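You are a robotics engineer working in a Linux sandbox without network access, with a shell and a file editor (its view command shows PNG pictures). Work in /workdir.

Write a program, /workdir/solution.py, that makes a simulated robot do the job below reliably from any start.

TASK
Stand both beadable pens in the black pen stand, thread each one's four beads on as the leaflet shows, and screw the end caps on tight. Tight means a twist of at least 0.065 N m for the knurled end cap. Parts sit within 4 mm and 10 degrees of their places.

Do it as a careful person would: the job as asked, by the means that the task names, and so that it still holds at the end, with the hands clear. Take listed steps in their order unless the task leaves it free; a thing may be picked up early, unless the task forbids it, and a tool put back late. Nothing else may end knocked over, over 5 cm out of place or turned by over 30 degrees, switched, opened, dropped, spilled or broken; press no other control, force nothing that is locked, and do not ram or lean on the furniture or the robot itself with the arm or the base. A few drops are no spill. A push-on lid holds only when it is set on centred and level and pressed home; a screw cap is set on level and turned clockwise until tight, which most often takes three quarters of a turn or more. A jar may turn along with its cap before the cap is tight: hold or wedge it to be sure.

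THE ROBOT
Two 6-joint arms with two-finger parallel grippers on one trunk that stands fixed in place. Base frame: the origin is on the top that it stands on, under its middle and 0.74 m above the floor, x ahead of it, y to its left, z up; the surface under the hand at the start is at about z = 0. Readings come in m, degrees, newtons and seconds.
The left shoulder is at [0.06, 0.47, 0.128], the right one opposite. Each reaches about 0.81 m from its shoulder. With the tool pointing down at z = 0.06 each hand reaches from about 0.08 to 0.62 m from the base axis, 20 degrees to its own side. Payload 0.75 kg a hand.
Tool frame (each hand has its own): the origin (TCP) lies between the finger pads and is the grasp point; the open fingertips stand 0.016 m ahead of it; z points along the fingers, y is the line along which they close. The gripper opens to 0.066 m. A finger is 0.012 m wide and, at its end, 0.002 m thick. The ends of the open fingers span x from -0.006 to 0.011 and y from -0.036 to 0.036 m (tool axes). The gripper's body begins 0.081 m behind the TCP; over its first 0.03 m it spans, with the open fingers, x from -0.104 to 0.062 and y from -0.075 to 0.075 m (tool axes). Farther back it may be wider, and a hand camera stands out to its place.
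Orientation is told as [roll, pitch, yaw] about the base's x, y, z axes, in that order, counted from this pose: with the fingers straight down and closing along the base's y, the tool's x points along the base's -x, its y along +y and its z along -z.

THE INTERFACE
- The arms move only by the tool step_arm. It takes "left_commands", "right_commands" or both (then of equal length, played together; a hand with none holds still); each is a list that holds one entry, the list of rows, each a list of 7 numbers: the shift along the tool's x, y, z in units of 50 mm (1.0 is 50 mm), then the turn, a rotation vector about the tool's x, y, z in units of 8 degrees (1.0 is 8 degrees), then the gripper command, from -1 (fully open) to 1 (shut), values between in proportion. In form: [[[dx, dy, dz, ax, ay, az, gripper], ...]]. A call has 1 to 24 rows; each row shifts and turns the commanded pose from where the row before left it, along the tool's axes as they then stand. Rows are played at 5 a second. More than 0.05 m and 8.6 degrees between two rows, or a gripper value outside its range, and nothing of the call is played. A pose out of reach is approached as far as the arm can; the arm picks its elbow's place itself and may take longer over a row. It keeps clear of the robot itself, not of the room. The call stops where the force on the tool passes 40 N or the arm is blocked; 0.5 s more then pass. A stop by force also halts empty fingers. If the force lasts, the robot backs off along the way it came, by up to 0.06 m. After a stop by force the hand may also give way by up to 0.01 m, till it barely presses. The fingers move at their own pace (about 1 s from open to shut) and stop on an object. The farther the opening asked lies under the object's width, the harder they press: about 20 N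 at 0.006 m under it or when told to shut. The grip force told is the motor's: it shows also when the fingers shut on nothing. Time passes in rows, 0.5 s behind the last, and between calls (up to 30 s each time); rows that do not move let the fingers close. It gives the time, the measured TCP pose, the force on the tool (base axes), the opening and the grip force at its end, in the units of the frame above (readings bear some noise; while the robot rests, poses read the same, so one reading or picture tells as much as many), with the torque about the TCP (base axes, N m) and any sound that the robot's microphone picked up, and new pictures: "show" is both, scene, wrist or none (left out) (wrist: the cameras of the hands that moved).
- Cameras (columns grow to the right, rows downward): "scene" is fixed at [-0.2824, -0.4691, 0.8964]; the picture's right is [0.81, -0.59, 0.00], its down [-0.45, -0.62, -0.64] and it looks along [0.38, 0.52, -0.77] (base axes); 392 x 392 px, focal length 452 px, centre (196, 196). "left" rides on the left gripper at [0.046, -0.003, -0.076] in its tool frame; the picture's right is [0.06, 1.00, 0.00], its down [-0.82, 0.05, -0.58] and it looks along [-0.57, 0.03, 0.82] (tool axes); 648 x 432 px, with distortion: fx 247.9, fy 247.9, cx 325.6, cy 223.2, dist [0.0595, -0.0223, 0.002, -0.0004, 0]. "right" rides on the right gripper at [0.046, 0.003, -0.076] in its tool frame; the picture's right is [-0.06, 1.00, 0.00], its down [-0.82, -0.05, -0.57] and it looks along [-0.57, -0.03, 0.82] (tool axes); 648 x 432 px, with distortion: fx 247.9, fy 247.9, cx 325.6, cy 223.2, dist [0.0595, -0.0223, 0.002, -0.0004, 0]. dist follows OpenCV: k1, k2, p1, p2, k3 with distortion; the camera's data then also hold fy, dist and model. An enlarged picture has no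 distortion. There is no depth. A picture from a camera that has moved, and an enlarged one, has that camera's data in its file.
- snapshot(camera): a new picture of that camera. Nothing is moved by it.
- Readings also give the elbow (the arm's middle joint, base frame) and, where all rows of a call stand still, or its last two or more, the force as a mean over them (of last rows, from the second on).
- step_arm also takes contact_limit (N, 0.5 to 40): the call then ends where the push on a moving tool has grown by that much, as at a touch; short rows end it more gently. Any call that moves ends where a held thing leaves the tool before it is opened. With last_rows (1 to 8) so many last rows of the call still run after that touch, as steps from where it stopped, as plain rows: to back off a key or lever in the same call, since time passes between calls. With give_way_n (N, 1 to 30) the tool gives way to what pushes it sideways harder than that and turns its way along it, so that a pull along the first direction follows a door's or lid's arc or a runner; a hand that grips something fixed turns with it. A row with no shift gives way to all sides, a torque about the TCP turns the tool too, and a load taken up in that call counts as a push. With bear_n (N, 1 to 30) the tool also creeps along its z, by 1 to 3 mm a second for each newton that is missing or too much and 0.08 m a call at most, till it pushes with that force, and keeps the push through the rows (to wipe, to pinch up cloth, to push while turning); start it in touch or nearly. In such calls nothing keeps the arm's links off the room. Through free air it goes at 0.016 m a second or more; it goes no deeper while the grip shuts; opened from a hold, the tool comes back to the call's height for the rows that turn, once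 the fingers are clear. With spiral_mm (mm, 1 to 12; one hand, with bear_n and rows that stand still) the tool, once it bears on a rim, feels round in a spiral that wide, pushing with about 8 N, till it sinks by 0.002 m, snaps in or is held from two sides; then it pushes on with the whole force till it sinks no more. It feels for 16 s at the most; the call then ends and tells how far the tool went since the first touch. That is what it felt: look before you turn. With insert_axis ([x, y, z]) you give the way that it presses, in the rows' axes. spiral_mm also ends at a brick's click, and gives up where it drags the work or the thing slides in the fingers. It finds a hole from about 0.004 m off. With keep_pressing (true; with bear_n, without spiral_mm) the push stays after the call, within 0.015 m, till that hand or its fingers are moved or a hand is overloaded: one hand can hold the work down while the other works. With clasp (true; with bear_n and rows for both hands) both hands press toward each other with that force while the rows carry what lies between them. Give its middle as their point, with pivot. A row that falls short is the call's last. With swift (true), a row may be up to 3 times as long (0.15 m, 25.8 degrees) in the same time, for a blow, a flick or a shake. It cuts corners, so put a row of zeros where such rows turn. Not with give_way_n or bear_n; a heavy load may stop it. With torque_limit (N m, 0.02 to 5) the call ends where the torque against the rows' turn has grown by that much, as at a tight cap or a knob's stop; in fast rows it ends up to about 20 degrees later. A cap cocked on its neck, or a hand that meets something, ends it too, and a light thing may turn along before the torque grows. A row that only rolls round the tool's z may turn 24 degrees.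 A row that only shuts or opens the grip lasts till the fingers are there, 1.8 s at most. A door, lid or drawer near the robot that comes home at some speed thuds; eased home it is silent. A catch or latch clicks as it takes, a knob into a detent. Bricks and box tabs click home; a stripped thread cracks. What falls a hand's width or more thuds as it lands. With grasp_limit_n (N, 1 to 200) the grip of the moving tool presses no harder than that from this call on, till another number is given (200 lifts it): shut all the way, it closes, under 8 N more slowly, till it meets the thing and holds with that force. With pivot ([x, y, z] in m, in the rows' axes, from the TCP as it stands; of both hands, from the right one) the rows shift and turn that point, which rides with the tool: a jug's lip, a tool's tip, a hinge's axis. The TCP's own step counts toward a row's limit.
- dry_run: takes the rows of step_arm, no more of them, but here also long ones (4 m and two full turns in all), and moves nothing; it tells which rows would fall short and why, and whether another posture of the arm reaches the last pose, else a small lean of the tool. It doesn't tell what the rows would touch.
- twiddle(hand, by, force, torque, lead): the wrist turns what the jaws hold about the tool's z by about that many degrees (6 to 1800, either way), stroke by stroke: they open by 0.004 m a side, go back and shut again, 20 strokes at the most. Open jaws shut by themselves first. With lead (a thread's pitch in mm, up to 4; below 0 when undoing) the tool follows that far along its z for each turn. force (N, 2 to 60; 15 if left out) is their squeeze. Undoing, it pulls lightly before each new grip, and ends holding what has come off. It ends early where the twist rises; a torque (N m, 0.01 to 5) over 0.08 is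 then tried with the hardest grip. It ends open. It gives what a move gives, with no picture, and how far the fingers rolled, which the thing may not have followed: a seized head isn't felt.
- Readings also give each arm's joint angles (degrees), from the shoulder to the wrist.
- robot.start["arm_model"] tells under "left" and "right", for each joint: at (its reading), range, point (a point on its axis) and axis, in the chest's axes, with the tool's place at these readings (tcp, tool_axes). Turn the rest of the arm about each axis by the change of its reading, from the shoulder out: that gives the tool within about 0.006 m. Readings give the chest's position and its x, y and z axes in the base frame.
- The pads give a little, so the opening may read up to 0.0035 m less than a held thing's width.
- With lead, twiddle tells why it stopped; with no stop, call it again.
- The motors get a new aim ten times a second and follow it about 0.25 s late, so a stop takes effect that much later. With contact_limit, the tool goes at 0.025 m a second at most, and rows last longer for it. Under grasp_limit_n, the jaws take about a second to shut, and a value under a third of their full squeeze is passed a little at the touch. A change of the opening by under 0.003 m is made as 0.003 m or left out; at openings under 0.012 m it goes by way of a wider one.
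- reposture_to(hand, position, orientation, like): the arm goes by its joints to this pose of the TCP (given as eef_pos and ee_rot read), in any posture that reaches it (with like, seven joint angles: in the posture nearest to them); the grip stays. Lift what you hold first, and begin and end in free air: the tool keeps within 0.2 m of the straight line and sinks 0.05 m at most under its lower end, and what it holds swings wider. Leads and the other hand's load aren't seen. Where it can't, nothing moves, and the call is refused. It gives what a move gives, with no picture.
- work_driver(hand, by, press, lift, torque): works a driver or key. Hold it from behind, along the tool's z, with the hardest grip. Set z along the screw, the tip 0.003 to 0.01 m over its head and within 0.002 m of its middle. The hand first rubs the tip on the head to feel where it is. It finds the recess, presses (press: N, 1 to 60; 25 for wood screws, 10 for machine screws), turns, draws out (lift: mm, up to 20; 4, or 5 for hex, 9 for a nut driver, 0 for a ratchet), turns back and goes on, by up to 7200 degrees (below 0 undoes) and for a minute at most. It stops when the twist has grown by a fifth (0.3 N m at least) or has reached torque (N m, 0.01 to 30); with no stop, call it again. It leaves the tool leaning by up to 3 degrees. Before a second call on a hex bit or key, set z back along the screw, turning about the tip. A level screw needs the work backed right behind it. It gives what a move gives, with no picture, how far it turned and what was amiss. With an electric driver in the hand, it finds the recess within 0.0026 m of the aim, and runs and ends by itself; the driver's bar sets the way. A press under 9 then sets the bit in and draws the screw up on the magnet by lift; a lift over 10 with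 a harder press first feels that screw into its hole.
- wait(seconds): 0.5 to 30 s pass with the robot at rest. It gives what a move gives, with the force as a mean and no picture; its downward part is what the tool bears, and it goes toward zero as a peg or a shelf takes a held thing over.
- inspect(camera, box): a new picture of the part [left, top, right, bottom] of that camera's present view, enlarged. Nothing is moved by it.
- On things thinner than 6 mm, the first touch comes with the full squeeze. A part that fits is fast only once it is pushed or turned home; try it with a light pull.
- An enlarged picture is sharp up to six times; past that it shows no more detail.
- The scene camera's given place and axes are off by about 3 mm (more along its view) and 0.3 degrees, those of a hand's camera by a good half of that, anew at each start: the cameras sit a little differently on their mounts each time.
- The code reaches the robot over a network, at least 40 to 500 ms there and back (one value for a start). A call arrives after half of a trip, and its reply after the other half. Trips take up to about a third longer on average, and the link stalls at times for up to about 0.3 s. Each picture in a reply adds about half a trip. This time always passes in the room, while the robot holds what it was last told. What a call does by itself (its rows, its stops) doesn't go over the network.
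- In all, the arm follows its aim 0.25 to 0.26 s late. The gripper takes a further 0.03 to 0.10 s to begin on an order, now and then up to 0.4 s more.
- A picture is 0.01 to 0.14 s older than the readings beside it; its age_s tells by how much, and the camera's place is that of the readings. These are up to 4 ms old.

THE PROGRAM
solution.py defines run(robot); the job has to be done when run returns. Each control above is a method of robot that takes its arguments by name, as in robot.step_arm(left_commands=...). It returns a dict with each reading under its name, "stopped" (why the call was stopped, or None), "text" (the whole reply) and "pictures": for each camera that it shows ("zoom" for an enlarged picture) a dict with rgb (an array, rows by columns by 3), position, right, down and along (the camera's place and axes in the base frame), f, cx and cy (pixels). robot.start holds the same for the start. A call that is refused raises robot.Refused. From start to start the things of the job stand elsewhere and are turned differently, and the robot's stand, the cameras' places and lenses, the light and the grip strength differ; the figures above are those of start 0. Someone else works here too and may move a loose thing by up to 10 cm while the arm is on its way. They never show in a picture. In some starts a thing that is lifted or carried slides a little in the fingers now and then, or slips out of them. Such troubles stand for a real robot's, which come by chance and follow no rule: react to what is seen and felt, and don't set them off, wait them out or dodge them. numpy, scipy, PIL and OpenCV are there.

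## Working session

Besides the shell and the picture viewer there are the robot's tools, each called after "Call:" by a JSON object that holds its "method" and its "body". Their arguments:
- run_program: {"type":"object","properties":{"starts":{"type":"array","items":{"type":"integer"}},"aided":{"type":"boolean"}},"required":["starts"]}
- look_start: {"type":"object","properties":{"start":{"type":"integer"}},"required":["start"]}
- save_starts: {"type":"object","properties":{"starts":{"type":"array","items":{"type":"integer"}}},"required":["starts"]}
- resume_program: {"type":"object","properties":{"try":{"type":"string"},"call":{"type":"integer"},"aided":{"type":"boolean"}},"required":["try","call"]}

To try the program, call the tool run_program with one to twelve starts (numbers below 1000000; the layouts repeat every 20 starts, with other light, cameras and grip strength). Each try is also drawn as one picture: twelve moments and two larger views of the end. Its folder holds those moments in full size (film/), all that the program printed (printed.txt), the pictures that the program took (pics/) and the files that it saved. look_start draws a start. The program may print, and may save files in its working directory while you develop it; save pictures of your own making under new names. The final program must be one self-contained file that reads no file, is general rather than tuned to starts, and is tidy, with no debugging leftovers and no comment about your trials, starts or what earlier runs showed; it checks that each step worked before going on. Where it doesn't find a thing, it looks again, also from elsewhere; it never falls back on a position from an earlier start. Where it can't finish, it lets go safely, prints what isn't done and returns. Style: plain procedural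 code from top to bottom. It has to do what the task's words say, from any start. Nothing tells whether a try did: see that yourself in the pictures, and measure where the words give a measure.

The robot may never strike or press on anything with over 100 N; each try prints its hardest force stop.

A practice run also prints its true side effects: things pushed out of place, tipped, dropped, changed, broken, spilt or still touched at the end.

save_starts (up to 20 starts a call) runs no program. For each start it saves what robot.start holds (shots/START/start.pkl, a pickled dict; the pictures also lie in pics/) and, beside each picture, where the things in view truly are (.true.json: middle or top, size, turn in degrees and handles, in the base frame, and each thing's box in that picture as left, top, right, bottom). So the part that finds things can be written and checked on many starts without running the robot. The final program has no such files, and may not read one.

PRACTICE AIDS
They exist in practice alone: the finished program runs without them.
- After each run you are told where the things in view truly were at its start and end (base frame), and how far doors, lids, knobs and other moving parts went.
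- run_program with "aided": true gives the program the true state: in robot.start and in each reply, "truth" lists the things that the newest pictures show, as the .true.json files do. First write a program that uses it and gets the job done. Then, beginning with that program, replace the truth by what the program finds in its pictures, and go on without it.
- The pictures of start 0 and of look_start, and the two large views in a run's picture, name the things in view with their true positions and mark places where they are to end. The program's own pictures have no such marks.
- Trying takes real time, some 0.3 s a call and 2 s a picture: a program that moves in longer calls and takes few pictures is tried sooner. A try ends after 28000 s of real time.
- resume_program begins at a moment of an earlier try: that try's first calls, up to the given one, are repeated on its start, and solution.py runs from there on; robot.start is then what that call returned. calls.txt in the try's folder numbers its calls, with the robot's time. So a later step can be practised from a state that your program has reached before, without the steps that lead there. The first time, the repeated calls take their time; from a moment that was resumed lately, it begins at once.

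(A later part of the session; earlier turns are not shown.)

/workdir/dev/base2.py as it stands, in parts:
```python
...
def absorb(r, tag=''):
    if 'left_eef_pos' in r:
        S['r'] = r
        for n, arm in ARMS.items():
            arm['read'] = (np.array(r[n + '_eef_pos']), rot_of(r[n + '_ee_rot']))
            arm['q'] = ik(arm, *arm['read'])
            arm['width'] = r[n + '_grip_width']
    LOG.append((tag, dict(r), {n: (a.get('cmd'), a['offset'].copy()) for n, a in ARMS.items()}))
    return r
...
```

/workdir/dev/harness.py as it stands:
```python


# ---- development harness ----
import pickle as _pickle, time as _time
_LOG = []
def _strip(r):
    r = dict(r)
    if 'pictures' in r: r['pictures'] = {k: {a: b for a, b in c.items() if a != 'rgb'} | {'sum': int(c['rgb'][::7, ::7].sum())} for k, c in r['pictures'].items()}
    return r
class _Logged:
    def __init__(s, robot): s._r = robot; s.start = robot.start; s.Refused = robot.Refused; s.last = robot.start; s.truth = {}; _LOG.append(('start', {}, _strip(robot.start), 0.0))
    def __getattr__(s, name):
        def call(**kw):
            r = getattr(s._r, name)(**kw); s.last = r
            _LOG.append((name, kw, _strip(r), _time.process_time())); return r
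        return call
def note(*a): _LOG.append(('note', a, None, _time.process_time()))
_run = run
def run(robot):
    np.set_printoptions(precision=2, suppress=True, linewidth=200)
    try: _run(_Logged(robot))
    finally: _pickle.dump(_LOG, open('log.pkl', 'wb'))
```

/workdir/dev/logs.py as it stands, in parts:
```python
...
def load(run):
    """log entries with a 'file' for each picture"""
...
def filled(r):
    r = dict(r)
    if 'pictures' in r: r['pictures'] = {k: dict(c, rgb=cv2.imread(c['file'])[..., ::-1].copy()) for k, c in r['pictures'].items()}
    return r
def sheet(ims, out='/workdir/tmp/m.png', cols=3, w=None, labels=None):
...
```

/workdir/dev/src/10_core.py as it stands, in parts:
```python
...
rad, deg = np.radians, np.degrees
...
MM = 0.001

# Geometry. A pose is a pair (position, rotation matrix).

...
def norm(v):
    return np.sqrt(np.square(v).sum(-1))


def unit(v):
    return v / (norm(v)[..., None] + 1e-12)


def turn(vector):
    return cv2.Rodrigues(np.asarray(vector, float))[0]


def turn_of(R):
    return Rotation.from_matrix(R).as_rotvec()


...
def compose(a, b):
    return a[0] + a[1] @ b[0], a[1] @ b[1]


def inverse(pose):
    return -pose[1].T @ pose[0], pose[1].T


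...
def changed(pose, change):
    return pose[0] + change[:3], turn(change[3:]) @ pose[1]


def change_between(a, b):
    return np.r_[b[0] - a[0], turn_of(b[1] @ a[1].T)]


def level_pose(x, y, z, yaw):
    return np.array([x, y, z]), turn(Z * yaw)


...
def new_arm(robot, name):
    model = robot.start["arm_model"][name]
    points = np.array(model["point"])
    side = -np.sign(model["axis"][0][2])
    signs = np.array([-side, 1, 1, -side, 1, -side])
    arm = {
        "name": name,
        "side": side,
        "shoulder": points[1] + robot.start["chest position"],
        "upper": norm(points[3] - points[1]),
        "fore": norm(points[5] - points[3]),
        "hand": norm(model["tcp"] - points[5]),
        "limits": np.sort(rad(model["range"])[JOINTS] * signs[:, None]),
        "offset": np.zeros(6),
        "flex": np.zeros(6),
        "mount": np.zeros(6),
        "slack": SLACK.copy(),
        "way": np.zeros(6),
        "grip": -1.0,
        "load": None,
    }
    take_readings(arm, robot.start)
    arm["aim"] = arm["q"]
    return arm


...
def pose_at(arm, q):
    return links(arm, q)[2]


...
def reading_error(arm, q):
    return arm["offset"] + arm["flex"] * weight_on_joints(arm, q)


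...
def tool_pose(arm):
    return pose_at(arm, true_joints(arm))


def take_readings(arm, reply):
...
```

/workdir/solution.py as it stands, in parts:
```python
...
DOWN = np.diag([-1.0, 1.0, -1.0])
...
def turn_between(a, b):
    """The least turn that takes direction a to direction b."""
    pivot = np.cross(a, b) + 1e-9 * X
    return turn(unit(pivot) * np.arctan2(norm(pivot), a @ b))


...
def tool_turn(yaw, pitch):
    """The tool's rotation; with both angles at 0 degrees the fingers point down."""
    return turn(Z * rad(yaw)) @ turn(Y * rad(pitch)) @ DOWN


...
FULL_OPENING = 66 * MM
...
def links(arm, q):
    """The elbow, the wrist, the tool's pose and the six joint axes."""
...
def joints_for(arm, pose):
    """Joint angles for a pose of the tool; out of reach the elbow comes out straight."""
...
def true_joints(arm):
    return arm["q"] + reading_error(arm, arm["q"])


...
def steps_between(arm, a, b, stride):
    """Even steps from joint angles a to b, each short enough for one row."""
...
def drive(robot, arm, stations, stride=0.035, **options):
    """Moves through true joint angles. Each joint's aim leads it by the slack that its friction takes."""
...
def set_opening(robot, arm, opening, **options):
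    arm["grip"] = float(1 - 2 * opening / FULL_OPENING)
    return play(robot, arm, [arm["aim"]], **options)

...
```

View /workdir/tmp/m.png

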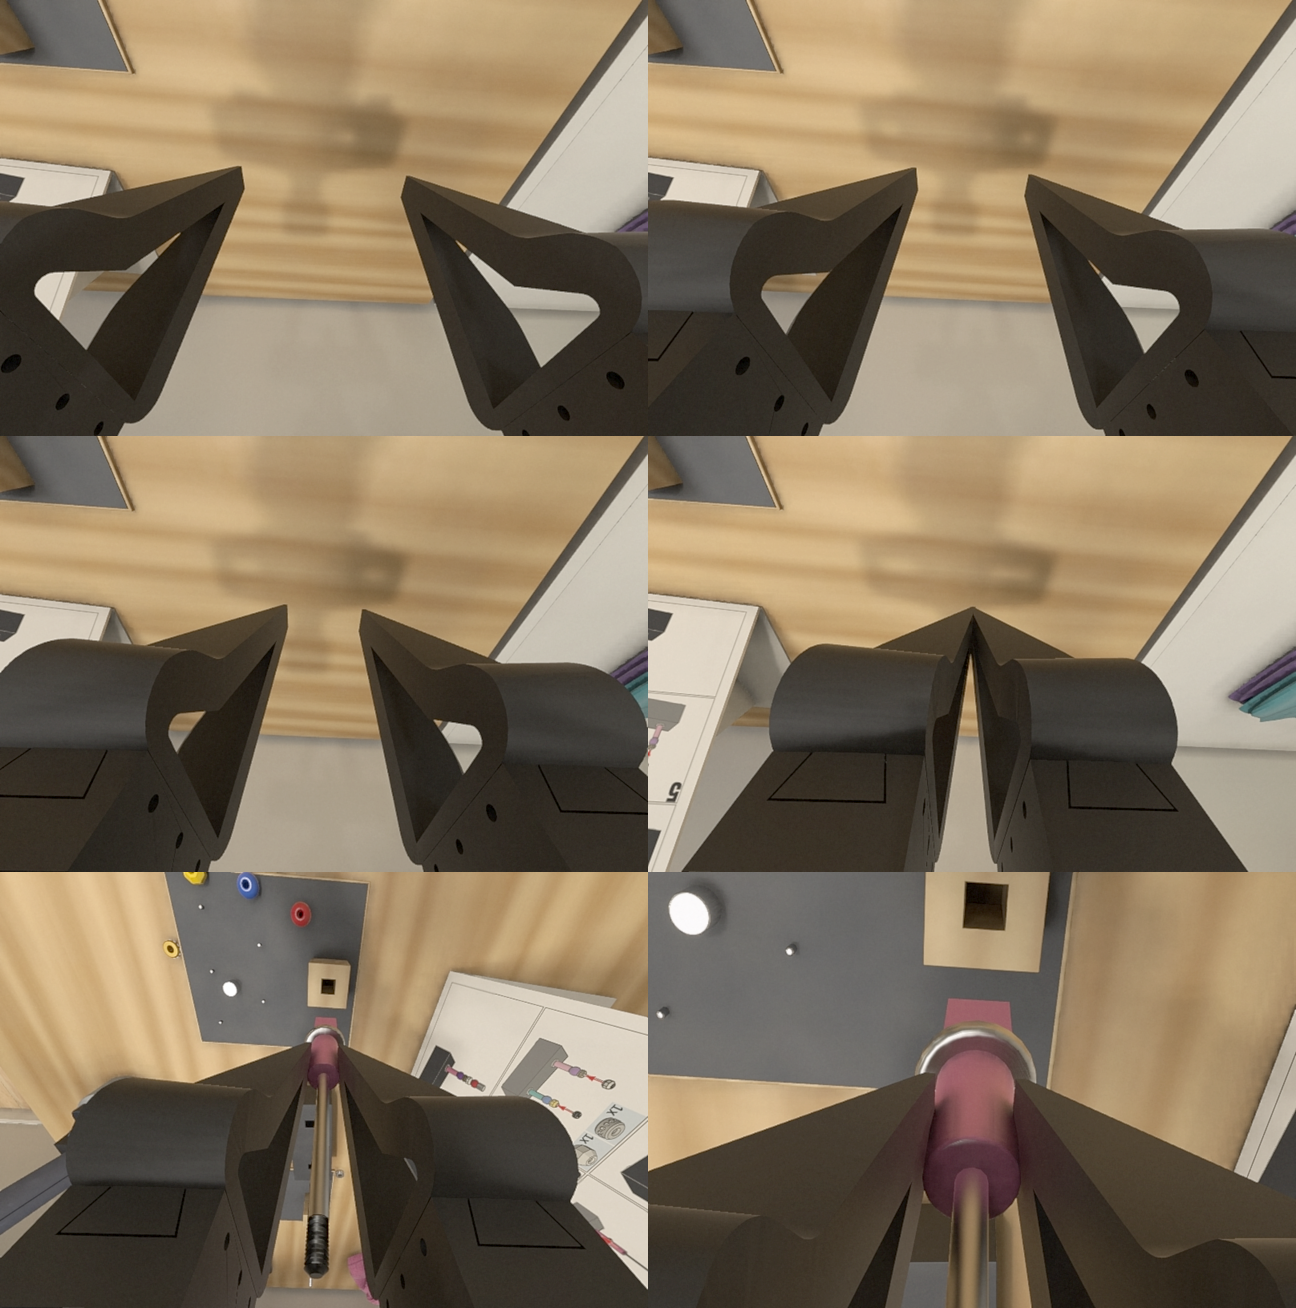

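View /workdir/tmp/m2.png

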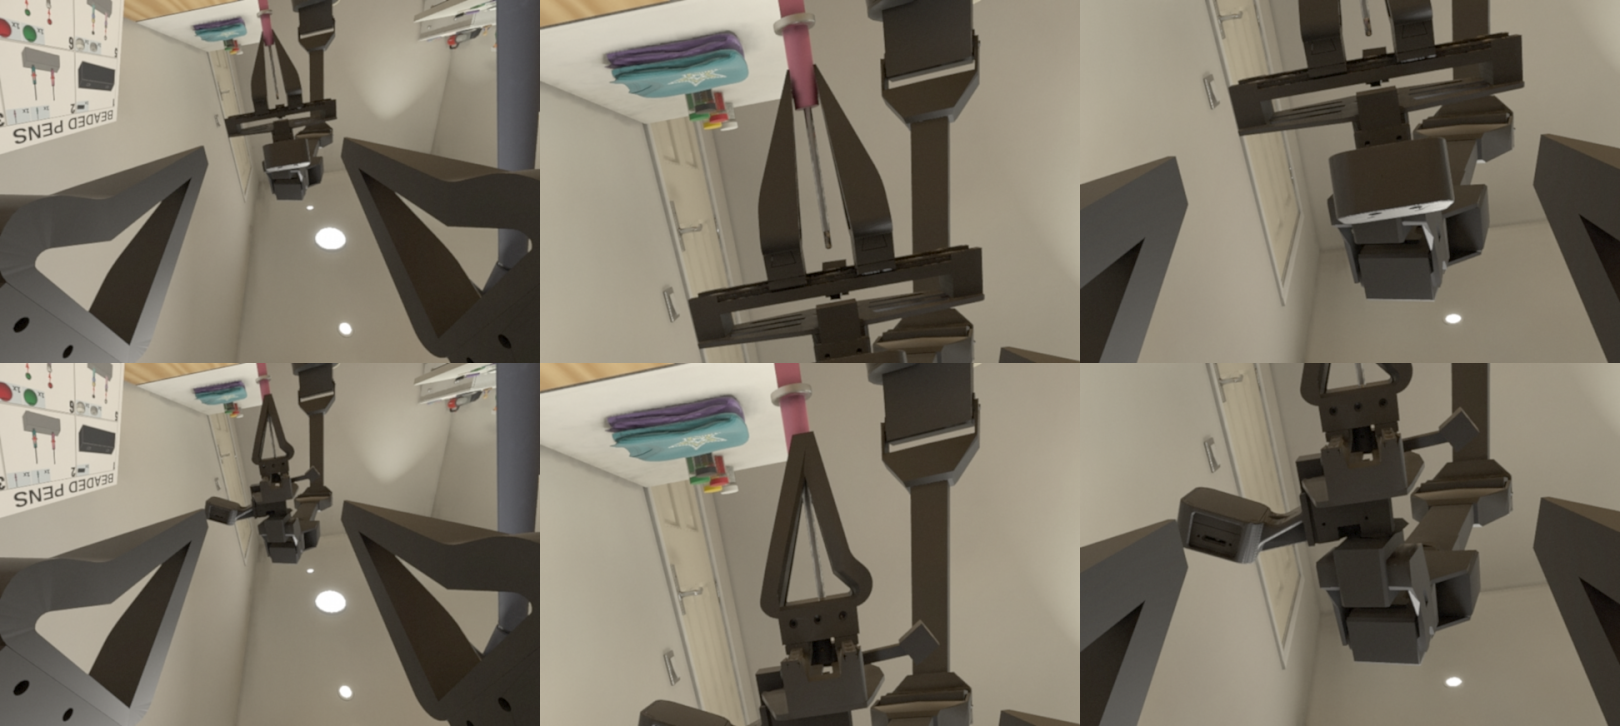

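```bash
cd /workdir
cd dev; cat > src/20_vision.py <<'E'


# Shapes. A shape is a list of convex solids along its own z axis; lengths are given in mm.

def ring(radius, height, sides):
    angles = (np.arange(sides) + 0.5) * 2 * np.pi / sides
    return np.c_[radius * np.cos(angles), radius * np.sin(angles), np.full(sides, height)] * MM


def lathe(profile, rims=(), sides=32):
    """A turned solid from (radius, height) pairs, with rims (radius, height, facing) on its ends."""
    return {"corners": np.vstack([ring(r, h, sides) for r, h in profile]),
            "rims": [(ring(r, h, sides), facing) for r, h, facing in rims]}


def rectangle(length, width, height, x=0):
    return (np.array([[1, 1, 0], [-1, 1, 0], [-1, -1, 0], [1, -1, 0]]) * [length, width, 0] / 2 + [x, 0, height]) * MM


def slab(length, width, bottom, top, rims=(), x=0):
    return {"corners": np.vstack([rectangle(length, width, h, x) for h in (bottom, top)]),
            "rims": [(rim, 1) for rim in rims]}


MAT = [slab(176, 156, 5, 6)]
FINGER = np.array([[8, 0, 16], [8, 1.5, 16], [-2, 0, 16], [-2, 1.5, 16], [22, 20, -52], [31, 0, -60], [31, 20, -60],
                   [-26, 0, -69], [-26, 20, -60], [25, 0, -80], [25, 20, -80], [-21, 0, -80]]) * MM


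# Pictures. A view is one undistorted picture with the place of its camera.

def camera_on_tool(arm, picture):
    axes = np.stack([picture["right"], picture["down"], picture["along"]], 1)
    return compose(inverse(arm["read"]), (np.array(picture["position"]), Rotation.from_matrix(axes).as_matrix()))


def placed(view):
    """Sets the view's camera by its arm's present calibration."""
    arm = view["arm"]
    view["tool"] = pose_at(arm, view["q"] + reading_error(arm, view["q"]))
    view["camera"] = compose(view["tool"], changed(view["on_tool"], arm["mount"]))
    return view


def view_of(arm, picture):
    view = placed({"arm": arm, "q": arm["q"], "width": arm["width"], "on_tool": camera_on_tool(arm, picture),
                   "rgb": picture["rgb"], "f": picture["f"], "centre": np.array([picture["cx"], picture["cy"]]) - 0.5})
    view["hidden"] = np.zeros(view["rgb"].shape[:2], np.uint8)
    for side in (-1, 1):
        blot(view, view["hidden"], spread(view["tool"], (FINGER + Y * arm["width"] / 2) * [1, side, 1]), 0.8 * MM)
    return view


def look(robot, arm, point=None, span=0.0):
    """A new view from the hand's camera, enlarged to show a span of that height round the point."""
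    lens = robot.start["pictures"][arm["name"]]
    size = np.array(lens["rgb"].shape[1::-1])
    corner, box = np.zeros(2), size
    if point is not None:
        p, R = compose(tool_pose(arm), changed(arm["camera"], arm["mount"]))
        ahead = (point - p) @ R
        box = size * np.clip(lens["f"] * span * norm(ahead) / ahead[2] ** 2 / size[1], 1 / 6, 1)
        corner = np.clip(lens["f"] * ahead[:2] / ahead[2] + [lens["cx"], lens["cy"]] - box / 2, 0, size - box)
    reply = robot.inspect(camera=arm["name"], box=[int(v) for v in (*corner, *(corner + box))])
    return view_of(arm, reply["pictures"]["zoom"])


def spread(pose, points):
    return pose[0] + points @ pose[1].T


def project(view, points):
    ahead = (points - view["camera"][0]) @ view["camera"][1]
    return view["f"] * ahead[..., :2] / np.maximum(ahead[..., 2:], 5 * MM) + view["centre"]


def pixels_per_metre(view, point):
    return view["f"] / norm(point - view["camera"][0])


def blot(view, mask, points, margin):
    """Marks where a convex solid, grown by the margin, shows in the picture."""
    outline = cv2.convexHull(np.round(project(view, points)).astype(np.int32))
    cv2.fillConvexPoly(mask, outline, 1)
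    cv2.polylines(mask, [outline], True, 1, 1 + int(2 * margin * pixels_per_metre(view, points.mean(0))))


def sample(image, pixels):
    pixels = pixels.astype(np.float32)
    return cv2.remap(image, pixels[..., 0], pixels[..., 1], cv2.INTER_LINEAR, borderMode=cv2.BORDER_REPLICATE)


def in_sight(view, pixels, hidden=None):
    hidden = view["hidden"] if hidden is None else hidden
    size = np.array(hidden.shape[::-1])
    column, row = np.moveaxis(np.clip(pixels, 0, size - 1).astype(int), -1, 0)
    return ((pixels > 3) & (pixels < size - 4)).all(-1) & (hidden[row, column] == 0)


def along_loop(view, loop, step):
    """Points at even steps in the picture round a closed loop, and the loop's way at each."""
    ends = np.vstack([loop, loop[:1]])
    run = np.r_[0, np.cumsum(norm(np.diff(project(view, ends), axis=0)))]
    marks = np.linspace(0, run[-1], int(np.clip(run[-1] / step, 8, 300)), endpoint=False) + 0.01 * step
    side = np.clip(np.searchsorted(run, marks) - 1, 0, len(loop) - 1)
    ways = ends[side + 1] - ends[side]
    return ends[side] + ways * ((marks - run[side]) / (run[side + 1] - run[side] + 1e-9))[:, None], unit(ways)


def edges_of(view, shape, pose, step):
    """Where the shape's outlines and rims should show: points, their pixels and the normals there."""
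    eye = (view["camera"][0] - pose[0]) @ pose[1]
    found, nearer = [], []
    for solid in sorted(shape, key=lambda solid: abs(solid["corners"][:, 2].mean() - eye[2])):
        corners = spread(pose, solid["corners"])
        pixels = project(view, corners).astype(np.float32)
        order = cv2.convexHull(pixels, returnPoints=False)[:, 0]
        loops = [corners[order]] + [spread(pose, rim) for rim, facing in solid["rims"] if (eye[2] - rim[0, 2]) * facing > 0]
        for index, loop in enumerate(loops):
            points, ways = along_loop(view, loop, step)
            at = project(view, points)
            keep = inside_by(at, pixels[order]) > 1 if index else np.ones(len(at), bool)
            for outline in nearer:
                keep &= inside_by(at, outline) < -1
            ahead = unit(project(view, points + ways * 1e-4) - at)
            found.append((points[keep], at[keep], ahead[keep, ::-1] * [1, -1]))
        nearer.append(pixels[order])
    return [np.vstack(part) for part in zip(*found)]


def inside_by(pixels, outline):
    """How many pixels deep each point lies inside a convex outline."""
    inward = unit(np.roll(outline, -1, 0) - outline)[:, ::-1] * [-1, 1]
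    return (pixels @ inward.T - (outline * inward).sum(1)).min(1)


def nearest_edges(image, pixels, normals, reach, grain):
    """For each point, how far along its normal the likeliest edge lies, and how strong that is."""
    places = np.linspace(-reach - grain, reach + grain, 2 * int(np.clip(2 * reach / grain, 4, 40)) + 5)
    line = pixels[:, None] + normals[:, None] * places[:, None]
    across, aside = normals[:, None] * grain, normals[:, None, ::-1] * [1, -1] * grain
    slope = sum(sample(image, line + across + k * aside) - sample(image, line - across + k * aside) for k in (-1.5, 0, 1.5))
    drift = sample(image, line + aside) - sample(image, line - aside)
    strength = norm(slope) / 3
    inner = strength[:, 1:-1]
    peaks = (inner >= strength[:, :-2]) & (inner > strength[:, 2:]) & (norm(drift)[:, 1:-1] < inner)
    best = (peaks * np.sqrt(inner) * np.exp(-0.7 * (places[1:-1] / reach) ** 2)).argmax(1)
    before, top, after = (strength[np.arange(len(best)), best + k] for k in range(3))
    between = 0.5 * (before - after) / np.minimum(before - 2 * top + after, -1e-6)
    return places[best + 1] + np.clip(between, -1, 1) * (places[1] - places[0]), top * peaks.any(1)


def fit(views, shape, guess, doubt, reach, held=False):
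    """Lays a shape onto the edges in the views. Doubt (m and rad, in base axes) tells how far the guess may be
    off; edges are sought within the reach. Gives the pose, the share of edges found and the information matrix."""
    pose, prior = guess, np.diag(1 / np.square(doubt)) if np.ndim(doubt) == 1 else np.linalg.inv(doubt)
    images = [cv2.GaussianBlur(view["rgb"].astype(np.float32), (0, 0), 0.8) for view in views]
    for shrink in (1, 0.8, 0.6, 0.45, 0.3, 0.2, 0.12, 0.08):
        rows, misses, strengths, widths = [], [], [], []
        for view, image in zip(views, images):
            scale = pixels_per_metre(view, pose[0])
            points, pixels, normals = edges_of(view, shape, pose, 6)
            seen = in_sight(view, pixels, view["hidden"] * (not held))
            points, pixels, normals = points[seen], pixels[seen], normals[seen]
            if len(points) < 12:
                return guess, 0.0, prior
            width = max(reach * scale * shrink, 2.0)
            miss, strength = nearest_edges(image, pixels, normals, width, max(1.0, width / 12))
            p, R = view["camera"]
            pull = np.c_[normals * view["f"], -((pixels - view["centre"]) * normals).sum(1)] @ R.T
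            pull /= ((points - p) @ R[:, 2])[:, None]
            rows.append(np.c_[pull, np.cross(points - pose[0], pull)])
            misses.append(miss)
            strengths.append(strength)
            widths.append(np.full(len(miss), width))
        rows, misses, strengths, widths = (np.concatenate(part) for part in (rows, misses, strengths, widths))
        trust = np.clip(strengths / 10 - 0.3, 0, 1) / (0.5 * widths) ** 2
        step = np.zeros(6)
        for _ in range(5):
            weights = trust / (1 + ((misses - rows @ step) / (0.35 * widths)) ** 2) ** 2
            information = rows.T @ (rows * weights[:, None])
            step = np.linalg.solve(information + prior, rows.T @ (weights * misses) - prior @ change_between(guess, pose))
        pose = changed(pose, step)
    return pose, np.mean((np.abs(misses - rows @ step) < 1.2) & (strengths > 5)), information + prior


# The table seen from above

def table_grid(centre, size, cell, height):
    x, y = (centre[k] + np.arange(-size[k] / 2, size[k] / 2, cell) for k in (0, 1))
    return np.stack([*np.meshgrid(x, y), np.full((len(y), len(x)), height)], -1)


def woodiness(view):
    """1 where the picture shows bare wood, 0 where it shows something grey, black or white."""
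    warmth = cv2.GaussianBlur(view["rgb"][..., 0].astype(np.float32) - view["rgb"][..., 2], (0, 0), 1)
    return np.clip(warmth / (0.5 * np.percentile(warmth[view["hidden"] == 0], 85) + 1e-6) - 0.4, 0, 1)


def find_rectangle(views, size, height, centre, extent, yaws, open_side=False):
    """The level rectangle of that size that stands out best from the wood round it, and by how much (0 to 1).
    With open_side, its side toward +x is not looked for."""
    cell, band = 2 * MM, 8 * MM
    grid = table_grid(centre, np.add(extent, norm(np.array(size)) + 2 * band), cell, height)
    wood = np.full(grid.shape[:2], -1, np.float32)
    for view in views:
        pixels = project(view, grid)
        wood = np.maximum(wood, np.where(in_sight(view, pixels), sample(woodiness(view), pixels), -1))
    wood = np.where(wood < 0, 0, wood - 0.5).astype(np.float32)
    half = int((norm(np.array(size)) / 2 + band) / cell)
    patch = table_grid([0, 0], [(2 * half + 0.5) * cell] * 2, cell, 0)
    patch -= patch[half, half]
    best = 0.0, None
    for yaw in yaws:
        local = (patch @ turn(Z * yaw))[..., :2]
        beyond = (np.abs(local) - np.array(size) / 2).max(-1)
        template = np.sign(beyond) * (np.abs(beyond) < band) * (~open_side | (local[..., 0] < 0))
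        scores = cv2.matchTemplate(wood, template.astype(np.float32), cv2.TM_CCORR) * 2 / np.abs(template).sum()
        _, score, _, (column, row) = cv2.minMaxLoc(scores)
        if score > best[0]:
            best = score, level_pose(*grid[row + half, column + half, :2], 0, yaw)
    return best[1], best[0]
E
sed -i 's/(~open_side | (local\[..., 0\] < 0))/((local[..., 0] < 0) | (not open_side))/' src/20_vision.py
python3 - <<'E'
s=open('src/10_core.py').read()
s=s.replace('''    arm["aim"] = arm["q"]
    return arm''','''    arm["aim"] = arm["q"]
    arm["camera"] = camera_on_tool(arm, robot.start["pictures"][name])
    return arm''')
open('src/10_core.py','w').write(s)
E
cat > lib.py <<'E'
import glob, types, sys
from logs import *
src = ''.join(open(f).read() for f in sorted(glob.glob('/workdir/dev/src/*.py')))
open('/workdir/tmp/built.py', 'w').write(src)
exec(compile(src, '/workdir/tmp/built.py', 'exec'), globals())
def arms_of(L):
    robot = types.SimpleNamespace(start=L[0][2])
    return {n: new_arm(robot, n) for n in ('left', 'right')}
def views_of(L, arms=None):
    """(index, last note, arm, picture entry) for each inspect, with the arms' readings kept up to date"""
    arms = arms or arms_of(L); tag = None
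    for i, e in enumerate(L):
        if e[0] == 'note': tag = e[1]
        elif 'left_eef_pos' in e[2]:
            for a in arms.values(): take_readings(a, e[2])
        elif e[0] == 'inspect': yield i, tag, arms[e[1]['camera']], e[2]
def getview(arm, r): return view_of(arm, filled(r)['pictures']['zoom'])
def overlay(view, shape=None, pose=None, im=None, colour=(0, 255, 0), step=6, mask=False):
    im = (255 * (view['rgb'] / 255.) ** .8).astype(np.uint8) if im is None else im
    if mask: im[cv2.morphologyEx(view['hidden'], cv2.MORPH_GRADIENT, np.ones((2, 2))) > 0] = (255, 0, 255)
    if shape:
        for u in edges_of(view, shape, pose, step)[1]:
            if np.abs(u).max() < 2000: cv2.circle(im, tuple(np.round(u * 16).astype(int)), 12, colour, -1, cv2.LINE_AA, 4)
    return im
E
python3 - <<'E'
from lib import *
L=load('016_start1'); ims=[]
for i,tag,arm,r in views_of(L):
    if tag[0] in('finger','held'):
        v=getview(arm,r); im=overlay(v,mask=True)
        if tag[0]=='held' and v['f']<300:
            pose,s=find_rectangle([v],(0.176,0.156),0.006,(0.2,0.15),(0.3,0.3),rad(np.arange(-20,21,4)));print(pose[0],s)
            overlay(v,MAT,pose,im,(255,0,0))
            pose,q,I=fit([v],MAT,pose,[.03]*3+[.1]*3,0.012);print(pose[0]*1000,deg(turn_of(pose[1])),q)
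            overlay(v,MAT,pose,im)
        ims.append(im)
sheet([ims[i] for i in (0,4,5,6)],cols=2)
import pickle
for s in range(20):
    r=pickle.load(open(f'/workdir/shots/{s}/start.pkl','rb')); print(s,r['left_eef_pos'],r['right_eef_pos'],r['left_ee_rot'][2],r['right_ee_rot'][2],r['pictures']['left']['f'])
E
```

```text
[0.17 0.18 0.  ] 0.39083453258836126
[170.57 179.28   6.28] [-1.77  5.47  2.46] 0.9775280898876404
0 [0.3944, 0.4688, 0.2022] [0.2791, -0.404, 0.3435] 0.0 0.0 247.9
1 [0.3476, 0.057, 0.2275] [0.314, -0.2774, 0.3124] -0.5 0.1 247.9
2 [0.2862, 0.0279, 0.2269] [0.3063, -0.2853, 0.2912] -0.5 0.2 247.9
3 [0.3938, 0.4719, 0.2017] [0.3557, -0.4444, 0.3178] 0.1 0.0 247.9
4 [0.349, 0.0496, 0.2261] [0.3325, -0.3062, 0.2522] -0.4 0.2 247.9
5 [0.396, 0.471, 0.2766] [0.2971, -0.3875, 0.2815] 0.0 0.1 247.9
6 [0.349, 0.0474, 0.2263] [0.3081, -0.2839, 0.326] -0.5 0.2 247.9
7 [0.3945, 0.469, 0.2021] [0.2893, -0.3028, 0.331] 0.0 0.2 247.9
8 [0.287, 0.0169, 0.2263] [0.3409, -0.2947, 0.266] -0.4 0.2 247.9
9 [0.395, 0.4684, 0.2455] [0.351, -0.4068, 0.2525] -0.1 0.0 247.9
10 [0.396, 0.4689, 0.2633] [0.3052, -0.3949, 0.2701] 0.1 0.0 247.9
11 [0.3946, 0.4686, 0.202] [0.275, -0.3158, 0.3563] -0.6 0.1 247.9
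12 [0.2877, 0.0094, 0.2265] [0.3154, -0.2746, 0.3101] -0.5 0.3 247.9
13 [0.2873, 0.0074, 0.2268] [0.3793, -0.4276, 0.3003] -0.5 0.1 247.9
14 [0.2876, 0.0144, 0.2275] [0.3775, -0.3709, 0.2309] -0.4 0.1 247.9
15 [0.2834, 0.0546, 0.2654] [0.3156, -0.2745, 0.2972] -0.4 0.2 247.9
16 [0.3964, 0.4708, 0.2965] [0.3782, -0.4216, 0.3036] 0.3 0.4 247.9
17 [0.3958, 0.472, 0.2724] [0.2795, -0.3582, 0.279] 0.0 0.1 247.9
18 [0.3966, 0.4689, 0.2889] [0.3141, -0.4395, 0.2961] 0.0 0.1 247.9
19 [0.3495, 0.0492, 0.2265] [0.3061, -0.1759, 0.2847] -0.4 0.2 247.9
```

View /workdir/tmp/m.png

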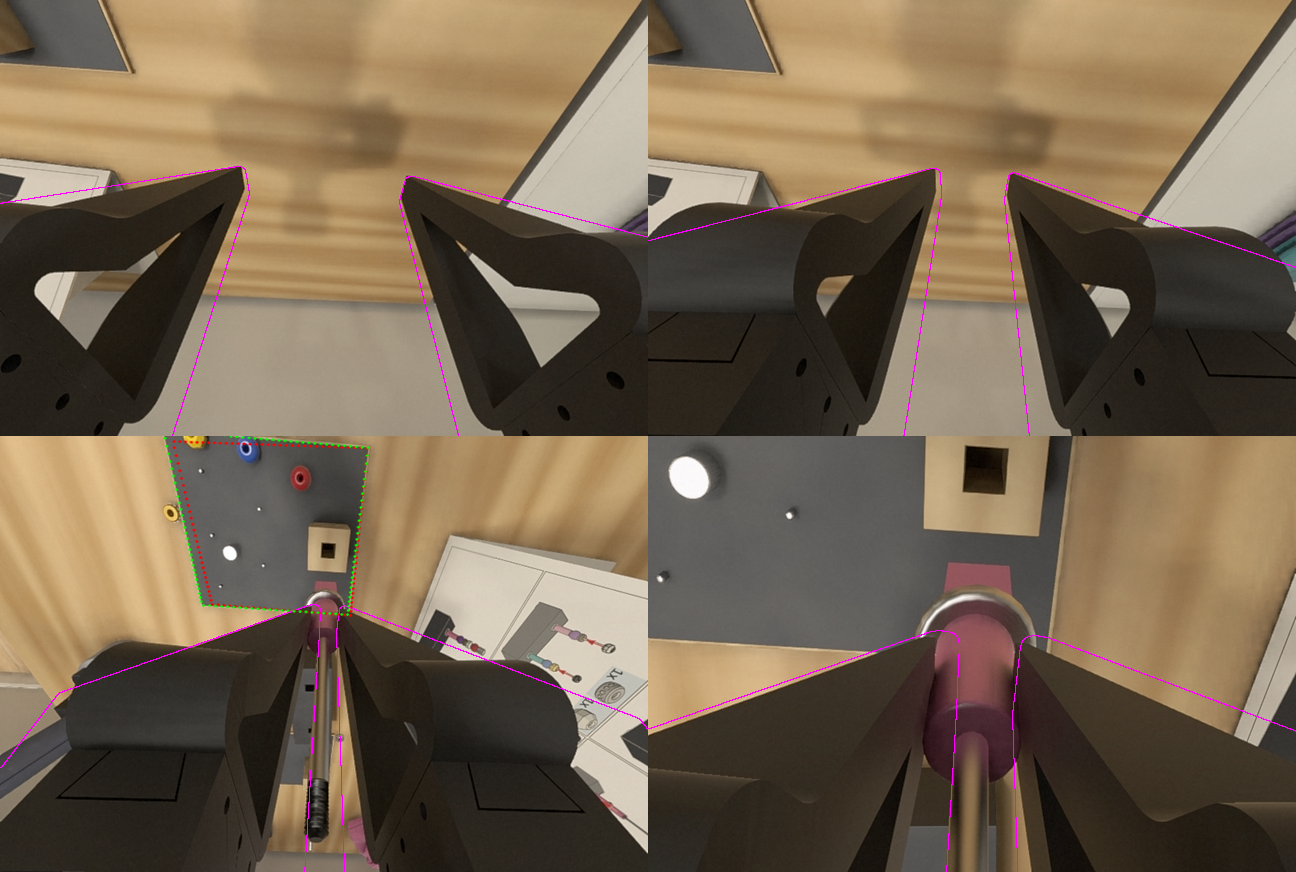

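```bash
cd /workdir/dev; python3 - <<'E'
s=open('src/20_vision.py').read()
a=s.index('FINGER = np.array'); b=s.index('# Pictures.')
s=s[:a]+'''FINGER = np.array([[8, 0, 16], [8, 1.5, 16], [-2, 0, 16], [-2, 1.5, 16], [30, 23, -54], [31, 4, -60],
                   [-26, 4, -69], [-26, 23, -60], [25, 25, -80], [-21, 4, -80]]) * MM


'''+s[b:]
open('src/20_vision.py','w').write(s)
E
cat > src/30_plan.py <<'E'


# Keeping clear. The arm is a set of balls, and all else a set of rounded boxes.

HAND_BODY = np.array([[x, y, -100, 25] for x in (-8, 6) for y in range(-57, 58, 19)] +
                     [[50, 0, -83, 18], [-42, 0, -120, 25], [-80, 0, -127, 36], [0, 0, -145, 45], [0, 0, -195, 48]]) * MM
PINS = np.zeros((0, 2))
PEN_BALLS = np.array([[0, 0, z, 10 if abs(z) < 5 else 8] for z in range(-36, 97, 12)]) * MM
LEAFLET_LEAN = rad(20)


def hand_balls(opening):
    back = np.array([1, 5, 10, 16, 24, 34, 46, 61, 78]) * MM
    r = np.minimum(1.5 * MM + 0.26 * back, 20 * MM) / 2
    across = (-2 * MM - 0.28 * back + r, 3 * MM - 0.02 * back, 8 * MM + 0.28 * back - r)
    fingers = [np.c_[x, side * (opening / 2 + 0.05 * back + r), 16 * MM - back, r] for x in across for side in (-1, 1)]
    return np.vstack([*fingers, HAND_BODY])


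def box_on(pose, middle, size, rounding=0.0):
    return pose[0] + pose[1] @ np.multiply(middle, MM), pose[1], np.multiply(size, MM / 2), rounding * MM


def obstacles(world, without=()):
    """All that the arms must not touch, but for the things named."""
    floor = level_pose(0, 0, 0, 0)
    mast = floor[0], turn_between(Z, unit(np.array([-0.28, -0.47, 0.85])))
    boxes = [box_on(floor, [0, 0, -500], [4000, 4000, 1000]), box_on(floor, [0, 0, 20], [0, 0, 60], 62),
             box_on(mast, [0, 0, 500], [0, 0, 1000], 40)]
    boxes += [box_on(floor, [0, side * 1080, 0], [4000, 1000, 4000]) for side in (-1, 1)]
    for board in world["boards"].values():
        boxes += [box_on(board, [0, 0, 0], [180, 160, 12]), box_on(board, [58, 0, 25], [33, 33, 50])]
        boxes += [box_on(board, [x, y, 7], [0, 0, 6], 2) for x, y in PINS]
    if world["stand"]:
        boxes.append(box_on(world["stand"], [0, 0, 24], [56, 140, 48]))
    if world["leaflet"]:
        face = compose(world["leaflet"], (np.zeros(3), turn(Y * LEAFLET_LEAN)))
        boxes += [box_on(face, [0, 0, 142], [0, 430, 284], 6), box_on(world["leaflet"], [150, 0, 135], [100, 430, 270])]
    else:
        boxes.append(box_on(floor, [500, 0, 0], [460, 800, 570]))
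    for thing in world["things"]:
        if thing["pose"] is not None and not any(thing is other for other in without):
            if thing["form"] == "pen":
                boxes += [box_on(thing["pose"], [0, 0, 30], [0, 0, 126], 9.5)]
            else:
                boxes += [box_on(thing["pose"], [0, 0, 0], [0, 0, 0], 9)]
    return [np.array(part) for part in zip(*boxes)]


def gaps(balls, boxes):
    """How far each ball is from each box."""
    middles, turns, halves, roundings = boxes
    beyond = np.abs((balls[:, :3] - middles[:, None]) @ turns) - halves[:, None]
    return (norm(np.maximum(beyond, 0)) + np.minimum(beyond.max(-1), 0) - roundings[:, None] - balls[:, 3]).T


def clearance(arm, q, balls, boxes):
    """The least gap between the arm at these joint angles and the boxes."""
    elbow, wrist, pose, _ = links(arm, q)
    limbs = np.vstack([np.linspace(wrist, elbow, 6)[1:], np.linspace(elbow, arm["shoulder"], 5)[1:3]])
    return gaps(np.vstack([np.c_[spread(pose, balls[:, :3]), balls[:, 3]], np.c_[limbs, np.full(7, 0.045)]]), boxes).min()


def strain(arm, q):
    """0 for an easy posture, growing toward the joints' limits, infinite at them."""
    low, high = arm["limits"].T.copy()
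    low[2:5], high[3] = rad([22, -75, 25]), rad(75)
    room = deg(np.minimum(q - arm["offset"] - low, high - q + arm["offset"]))
    return np.inf if room.min() < 4 else float(np.square(np.maximum(1 - room / 25, 0)).sum())


def holding(point, target, R):
    """The tool's pose that has a point of the tool at the target."""
    return target - R @ point, R


def raised(arm, q, height):
    """The posture with the tool lifted to a height, drawn in as far as the reach asks."""
    p, R = pose_at(arm, q)
    if p[2] >= height:
        return q
    wrist = np.r_[p[:2], height] - R[:, 2] * arm["hand"] - arm["shoulder"]
    flat = norm(wrist[:2])
    wrist[:2] *= np.clip(flat, 0.2, np.sqrt(max(0.585 ** 2 - wrist[2] ** 2, 0.04))) / flat
    lifted = joints_for(arm, (arm["shoulder"] + wrist + R[:, 2] * arm["hand"], R))
    return np.clip(lifted, arm["limits"][:, 0] + rad(8), arm["limits"][:, 1] - rad(8))


def travel(robot, world, arm, goal):
    """Takes the tool to a pose by the lowest way that keeps clear; gives why it was stopped, or None."""
    start, end = true_joints(arm), joints_for(arm, goal)
    boxes, balls = obstacles(world), hand_balls(arm["width"])
    if arm["load"]:
        load = PEN_BALLS if arm["load"]["form"] == "pen" else np.array([[0, 0, 0, 9 * MM]])
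        balls = np.vstack([balls, np.c_[spread(arm["load"]["in_hand"], load[:, :3]), load[:, 3]]])
    at_ends = [clearance(arm, q, balls, boxes) for q in (start, end)]
    best = -np.inf, None
    for height in (0, 0.06, 0.1, 0.14, 0.18, 0.22, 0.27, 0.33):
        stations = [start, raised(arm, start, height), raised(arm, end, height), end]
        spare = np.inf
        for q in [q for a, b in zip(stations, stations[1:]) for q in steps_between(arm, a, b, 0.015)]:
            wanted = min(0.02, *(gap + 0.3 * np.abs(q - at).max() * 0.3 for gap, at in zip(at_ends, (start, end))))
            spare = min(spare, clearance(arm, q, balls, boxes) - wanted)
        best = max(best, (spare, stations), key=lambda way: way[0])
        if spare > -2 * MM:
            break
    if best[0] < -15 * MM:
        return "no clear way"
    for before, q in zip(best[1], best[1][1:]):
        if np.abs(q - before).max() > 1e-6:
            stopped = drive(robot, arm, [q], 0.025 if arm["load"] else 0.04)
            if stopped:
                return stopped
    return None


def park(robot, world, arm):
    if not arm.get("parked"):
        arm["parked"] = not travel(robot, world, arm, (arm["shoulder"] + [0.2, 0, 0.18], DOWN))


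def employ(robot, world, arm):
    """Gets the other arm out of this one's way."""
    for other in world["arms"]:
        if other is not arm:
            park(robot, world, other)
    arm["parked"] = False


def viewpoints(world, arm, point, distances, pitches, slope=0.3):
    """The poses, with their joint angles, from which the hand's camera sees a point just over the fingertips."""
    boxes, balls, found = obstacles(world), hand_balls(FULL_OPENING), []
    for distance in distances:
        sighted = arm["camera"][0] + unit(Z - X * slope) * distance
        for pitch in pitches:
            for yaw in range(-180, 180, 20):
                pose = holding(sighted, point, tool_turn(yaw, pitch))
                q = joints_for(arm, pose)
                if strain(arm, q) < 1 and clearance(arm, q, balls, boxes) > 0.015:
                    found.append((pose, q))
    return found
E
cat > src/40_calibrate.py <<'E'


# Calibration. The joint readings are some degrees off, so each arm is set right by views of the boards' mats.

MAT_SIZE = 0.176, 0.156
ARM_DOUBT = np.r_[rad([3] * 6), rad([1e-6, 0.2, 0.3, 1, 1, 1e-6]), [2 * MM] * 3, rad([0.2] * 3)]


def sight_mat(world, view, name, centre, extent):
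    """Finds a board's mat in a view and keeps the sighting for the calibration."""
    guess, score = find_rectangle([view], MAT_SIZE, 6 * MM, centre, extent, rad(np.arange(-30, 31, 3)))
    if score < 0.25:
        return
    pose, share, information = fit([view], MAT, guess, [0.03] * 3 + [0.1] * 3, 12 * MM)
    if share > 0.7 and in_sight(view, project(view, spread(pose, MAT[0]["corners"]))).sum() >= 6:
        spread_of_errors = np.linalg.inv(information) + np.diag(np.r_[[0.4 * MM] * 3, [0.0015] * 3] ** 2)
        world["sightings"].append({"view": view, "board": name, "pose": compose(inverse(view["camera"]), pose),
                                   "weight": np.linalg.cholesky(np.linalg.inv(spread_of_errors)).T})
        world["boards"].setdefault(name, guess)
        solve_calibration(world)


def solve_calibration(world):
    """Sets the arms' errors and the boards' places so that all sightings agree."""
    arms, boards = world["arms"], world["boards"]

    def misses(values):
        for arm, part in zip(arms, values[:36].reshape(2, 18) * ARM_DOUBT):
            arm["offset"], arm["flex"], arm["mount"] = part.reshape(3, 6)
        for name, (x, y, yaw) in zip(list(boards), values[36:].reshape(-1, 3)):
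            boards[name] = level_pose(x, y, 0, yaw)
        found = [s["weight"] @ change_between(boards[s["board"]], compose(placed(s["view"])["camera"], s["pose"]))
                 for s in world["sightings"]]
        return np.concatenate([*found, values[:36]])

    start = [np.r_[arm["offset"], arm["flex"], arm["mount"]] / ARM_DOUBT for arm in arms]
    start += [[*p[:2], np.arctan2(R[1, 0], R[0, 0])] for p, R in boards.values()]
    misses(least_squares(misses, np.concatenate(start), loss="soft_l1", f_scale=2, x_scale="jac", max_nfev=8).x)


def most_unlike(options, taken):
    return max(options, key=lambda option: min(norm((option[1] - q) * [2, 1.5, 1.5, 1.5, 1.5, 0.5]) for q in taken))


def view_board(robot, world, arm, name, distances, count):
    """Sights a board from postures as unlike each other as can be."""
    taken = [true_joints(arm)]
    for _ in range(count):
        centre = world["boards"][name][0]
        options = viewpoints(world, arm, centre, distances, (-30, -10, 10, 30), 0.42)
        if options:
            pose, q = most_unlike(options, taken)
            taken.append(q)
            travel(robot, world, arm, pose)
            sight_mat(world, look(robot, arm, centre, 0.3), name, centre, (0.12, 0.12))
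E
cat > exp17.py <<'E'

def gather(robot, known):
    for t in robot.last.get('truth', []):
        key = t['name'] + (str(t['centre'][1] > -0.06) if t['name'] in ('bead board', 'knurled end cap') else '')
        known[key] = t
def run(robot):
    world = {"arms": [new_arm(robot, n) for n in ("left", "right")], "boards": {}, "stand": None, "leaflet": None, "things": [], "sightings": []}
    known = {}; gather(robot, known)
    for arm in world['arms']:
        drive(robot, arm, [raised(arm, true_joints(arm), 0.32)])
    for arm in world['arms']:
        employ(robot, world, arm)
        centre = np.array([0.2, -0.04 + 0.19 * arm['side'], 0])
        pose, q = min(viewpoints(world, arm, centre, [0.44], [10], 0.42), key=lambda o: norm(o[1] - true_joints(arm)))
        print(travel(robot, world, arm, pose) or '', end='')
        note('tips'); look(robot, arm, spread(tool_pose(arm), Z * 0.012), 0.058)
        note('first'); sight_mat(world, look(robot, arm), arm['name'], centre, (0.36, 0.24)); gather(robot, known)
        note('cal'); view_board(robot, world, arm, arm['name'], (0.36, 0.44), 4); gather(robot, known)
    t = known['beaded pens leaflet']; R = turn(Z * rad(t['yaw'] + 90))
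    world['leaflet'] = (np.r_[t['centre'][:2], 0] - R[:, 0] * 0.0965, R)
    for arm in world['arms'][::-1]:
        employ(robot, world, arm)
        note('cal'); view_board(robot, world, arm, 'left' if arm['name'] == 'right' else 'right', (0.4, 0.5), 3)
        centre = world['boards'][arm['name']][0]
        for dx, dy in ((-0.08, 0.07), (0.1, 0.07), (0.1, -0.1), (-0.08, -0.1)):
            point = centre + [dx, dy * arm['side'], 0]
            options = viewpoints(world, arm, point, [0.33], [15]) or viewpoints(world, arm, point, [0.33, 0.38], [0, -15, 30])
            pose, q = min(options, key=lambda o: norm(o[1] - true_joints(arm)))
            print(travel(robot, world, arm, pose) or '', end='')
            note('survey'); look(robot, arm, point, 0.27); gather(robot, known)
        for key, t in known.items():
            if ('bead' in key.split() or 'cap' in key) and 'board' not in key and (t['centre'][1] > centre[1] - 0.19 if arm['side'] > 0 else t['centre'][1] < centre[1] + 0.19):
                note('far', key, t); look(robot, arm, np.array(t['centre']), 0.05)
    t = known['black pen stand']; world['stand'] = level_pose(*t['centre'][:2], 0, rad(t['yaw'] + 90))
    for key, t in known.items():
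        if 'beadable' in key: world['things'].append(dict(form='pen', pose=level_pose(*t['centre'][:2], 0.05, 0)))
    rng = np.random.default_rng(int(abs(robot.start['right_eef_pos'][1]) * 1e4))
    for arm in world['arms']:
        employ(robot, world, arm)
        centre = world['boards'][arm['name']][0]
        note('cal'); view_board(robot, world, arm, arm['name'], (0.27, 0.33), 5)
        set_opening(robot, arm, 0.03)
        for key, t in known.items():
            if ('bead' in key.split() or 'cap' in key) and 'board' not in key and (t['centre'][1] > centre[1] - 0.19 if arm['side'] > 0 else t['centre'][1] < centre[1] + 0.19):
                for distances, pitches in (((0.2,), (0, 15, 30)), ((0.135,), (-30, -15, 0, 15))):
                    options = viewpoints(world, arm, np.array(t['centre']), distances, pitches, 0.35)
                    if options and not travel(robot, world, arm, options[rng.integers(len(options))][0]):
                        note('near', key, t); look(robot, arm, np.array(t['centre']), 0.05)
        set_opening(robot, arm, 0.066)
    note('known', known, [(a['offset'], a['flex'], a['mount']) for a in world['arms']], world['boards'])
    print(len(world['sightings']), [(b[0] * 1000).round(1)[:2] for b in world['boards'].values()], [deg(a['offset']).round(1) for a in world['arms']])
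E
cat src/*.py exp17.py harness.py > ../solution.py; python3 -c "import ast;ast.parse(open('../solution.py').read())"
```

```text
(no output)
```

Call:
{"method": "run_program", "body": {"starts": [14], "aided": true}}

```text
start 14: the program ran to its end; ended at 229 s after 171 calls; force stops 0; side effects: none; picture: runs/017_start14/film.png
truly, at the start (base frame, m): black pen stand middle [0.256, -0.022, 0.024], turned -105.0 degrees; pink beadable pen middle [0.258, 0.185, 0.078], turned -90.0 degrees; purple round bead middle [0.283, -0.148, 0.014], turned -36.0 degrees; gold spacer bead middle [0.111, 0.271, 0.007], turned -147.0 degrees; white faceted bead middle [0.092, -0.174, 0.008], turned -145.0 degrees; red round bead middle [0.195, 0.289, 0.008], turned 145.0 degrees; teal beadable pen middle [0.258, -0.195, 0.078], turned -90.0 degrees; blue round bead middle [0.221, 0.218, 0.014], turned 47.0 degrees; yellow faceted bead middle [0.3, 0.274, 0.007], turned 13.0 degrees; silver spacer bead middle [0.252, -0.27, 0.01], turned 42.0 degrees; green round bead middle [0.215, -0.219, 0.014], turned -58.0 degrees; knurled end cap middle [0.267, 0.144, 0.013], turned -159.0 degrees; knurled end cap middle [0.14, -0.247, 0.013], turned -90.0 degrees; beaded pens leaflet middle [0.455, -0.001, 0.133], turned -78.0 degrees; pink t-shirt middle [0.462, -0.461, 0.026], its own corners (two of the hem, then the upper outer ends) [[0.48, -0.468, 0.001], [0.446, -0.41, 0.001], [0.424, -0.374, 0.005], [0.529, -0.534, 0.001]], the middle of its top edge [0.461, -0.346, 0.001], 24% lying open; bead board middle [0.2, 0.185, 0.025], turned -90.0 degrees
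truly, at the end (base frame, m): black pen stand middle [0.256, -0.022, 0.024], turned -105.0 degrees; pink beadable pen middle [0.258, 0.185, 0.078], turned -90.0 degrees; purple round bead middle [0.283, -0.148, 0.014], turned -36.0 degrees; gold spacer bead middle [0.111, 0.271, 0.007], turned -147.0 degrees; white faceted bead middle [0.092, -0.174, 0.008], turned -145.0 degrees; red round bead middle [0.195, 0.289, 0.008], turned 145.0 degrees; teal beadable pen middle [0.258, -0.195, 0.078], turned -90.0 degrees; blue round bead middle [0.221, 0.218, 0.014], turned 47.0 degrees; yellow faceted bead middle [0.3, 0.274, 0.007], turned 13.0 degrees; silver spacer bead middle [0.252, -0.27, 0.01], turned 42.0 degrees; green round bead middle [0.215, -0.219, 0.014], turned -58.0 degrees; knurled end cap middle [0.267, 0.144, 0.013], turned -159.0 degrees; knurled end cap middle [0.14, -0.247, 0.013], turned -90.0 degrees; bead board middle [0.2, -0.195, 0.025], turned -90.0 degrees; beaded pens leaflet middle [0.455, -0.001, 0.133], turned -78.0 degrees; pink t-shirt middle [0.462, -0.461, 0.026], its own corners (two of the hem, then the upper outer ends) [[0.48, -0.468, 0.001], [0.446, -0.41, 0.001], [0.424, -0.374, 0.005], [0.529, -0.534, 0.001]], the middle of its top edge [0.461, -0.346, 0.001], 24% lying open
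17 [array([194. , 183.5]), array([ 199. , -194.8])] [array([ 1. , -0.1,  0.5, -3.4,  1.9,  0.6]), array([ 1.5, -0.2, -0. , -1.8, -0.7, -0.8])]
```

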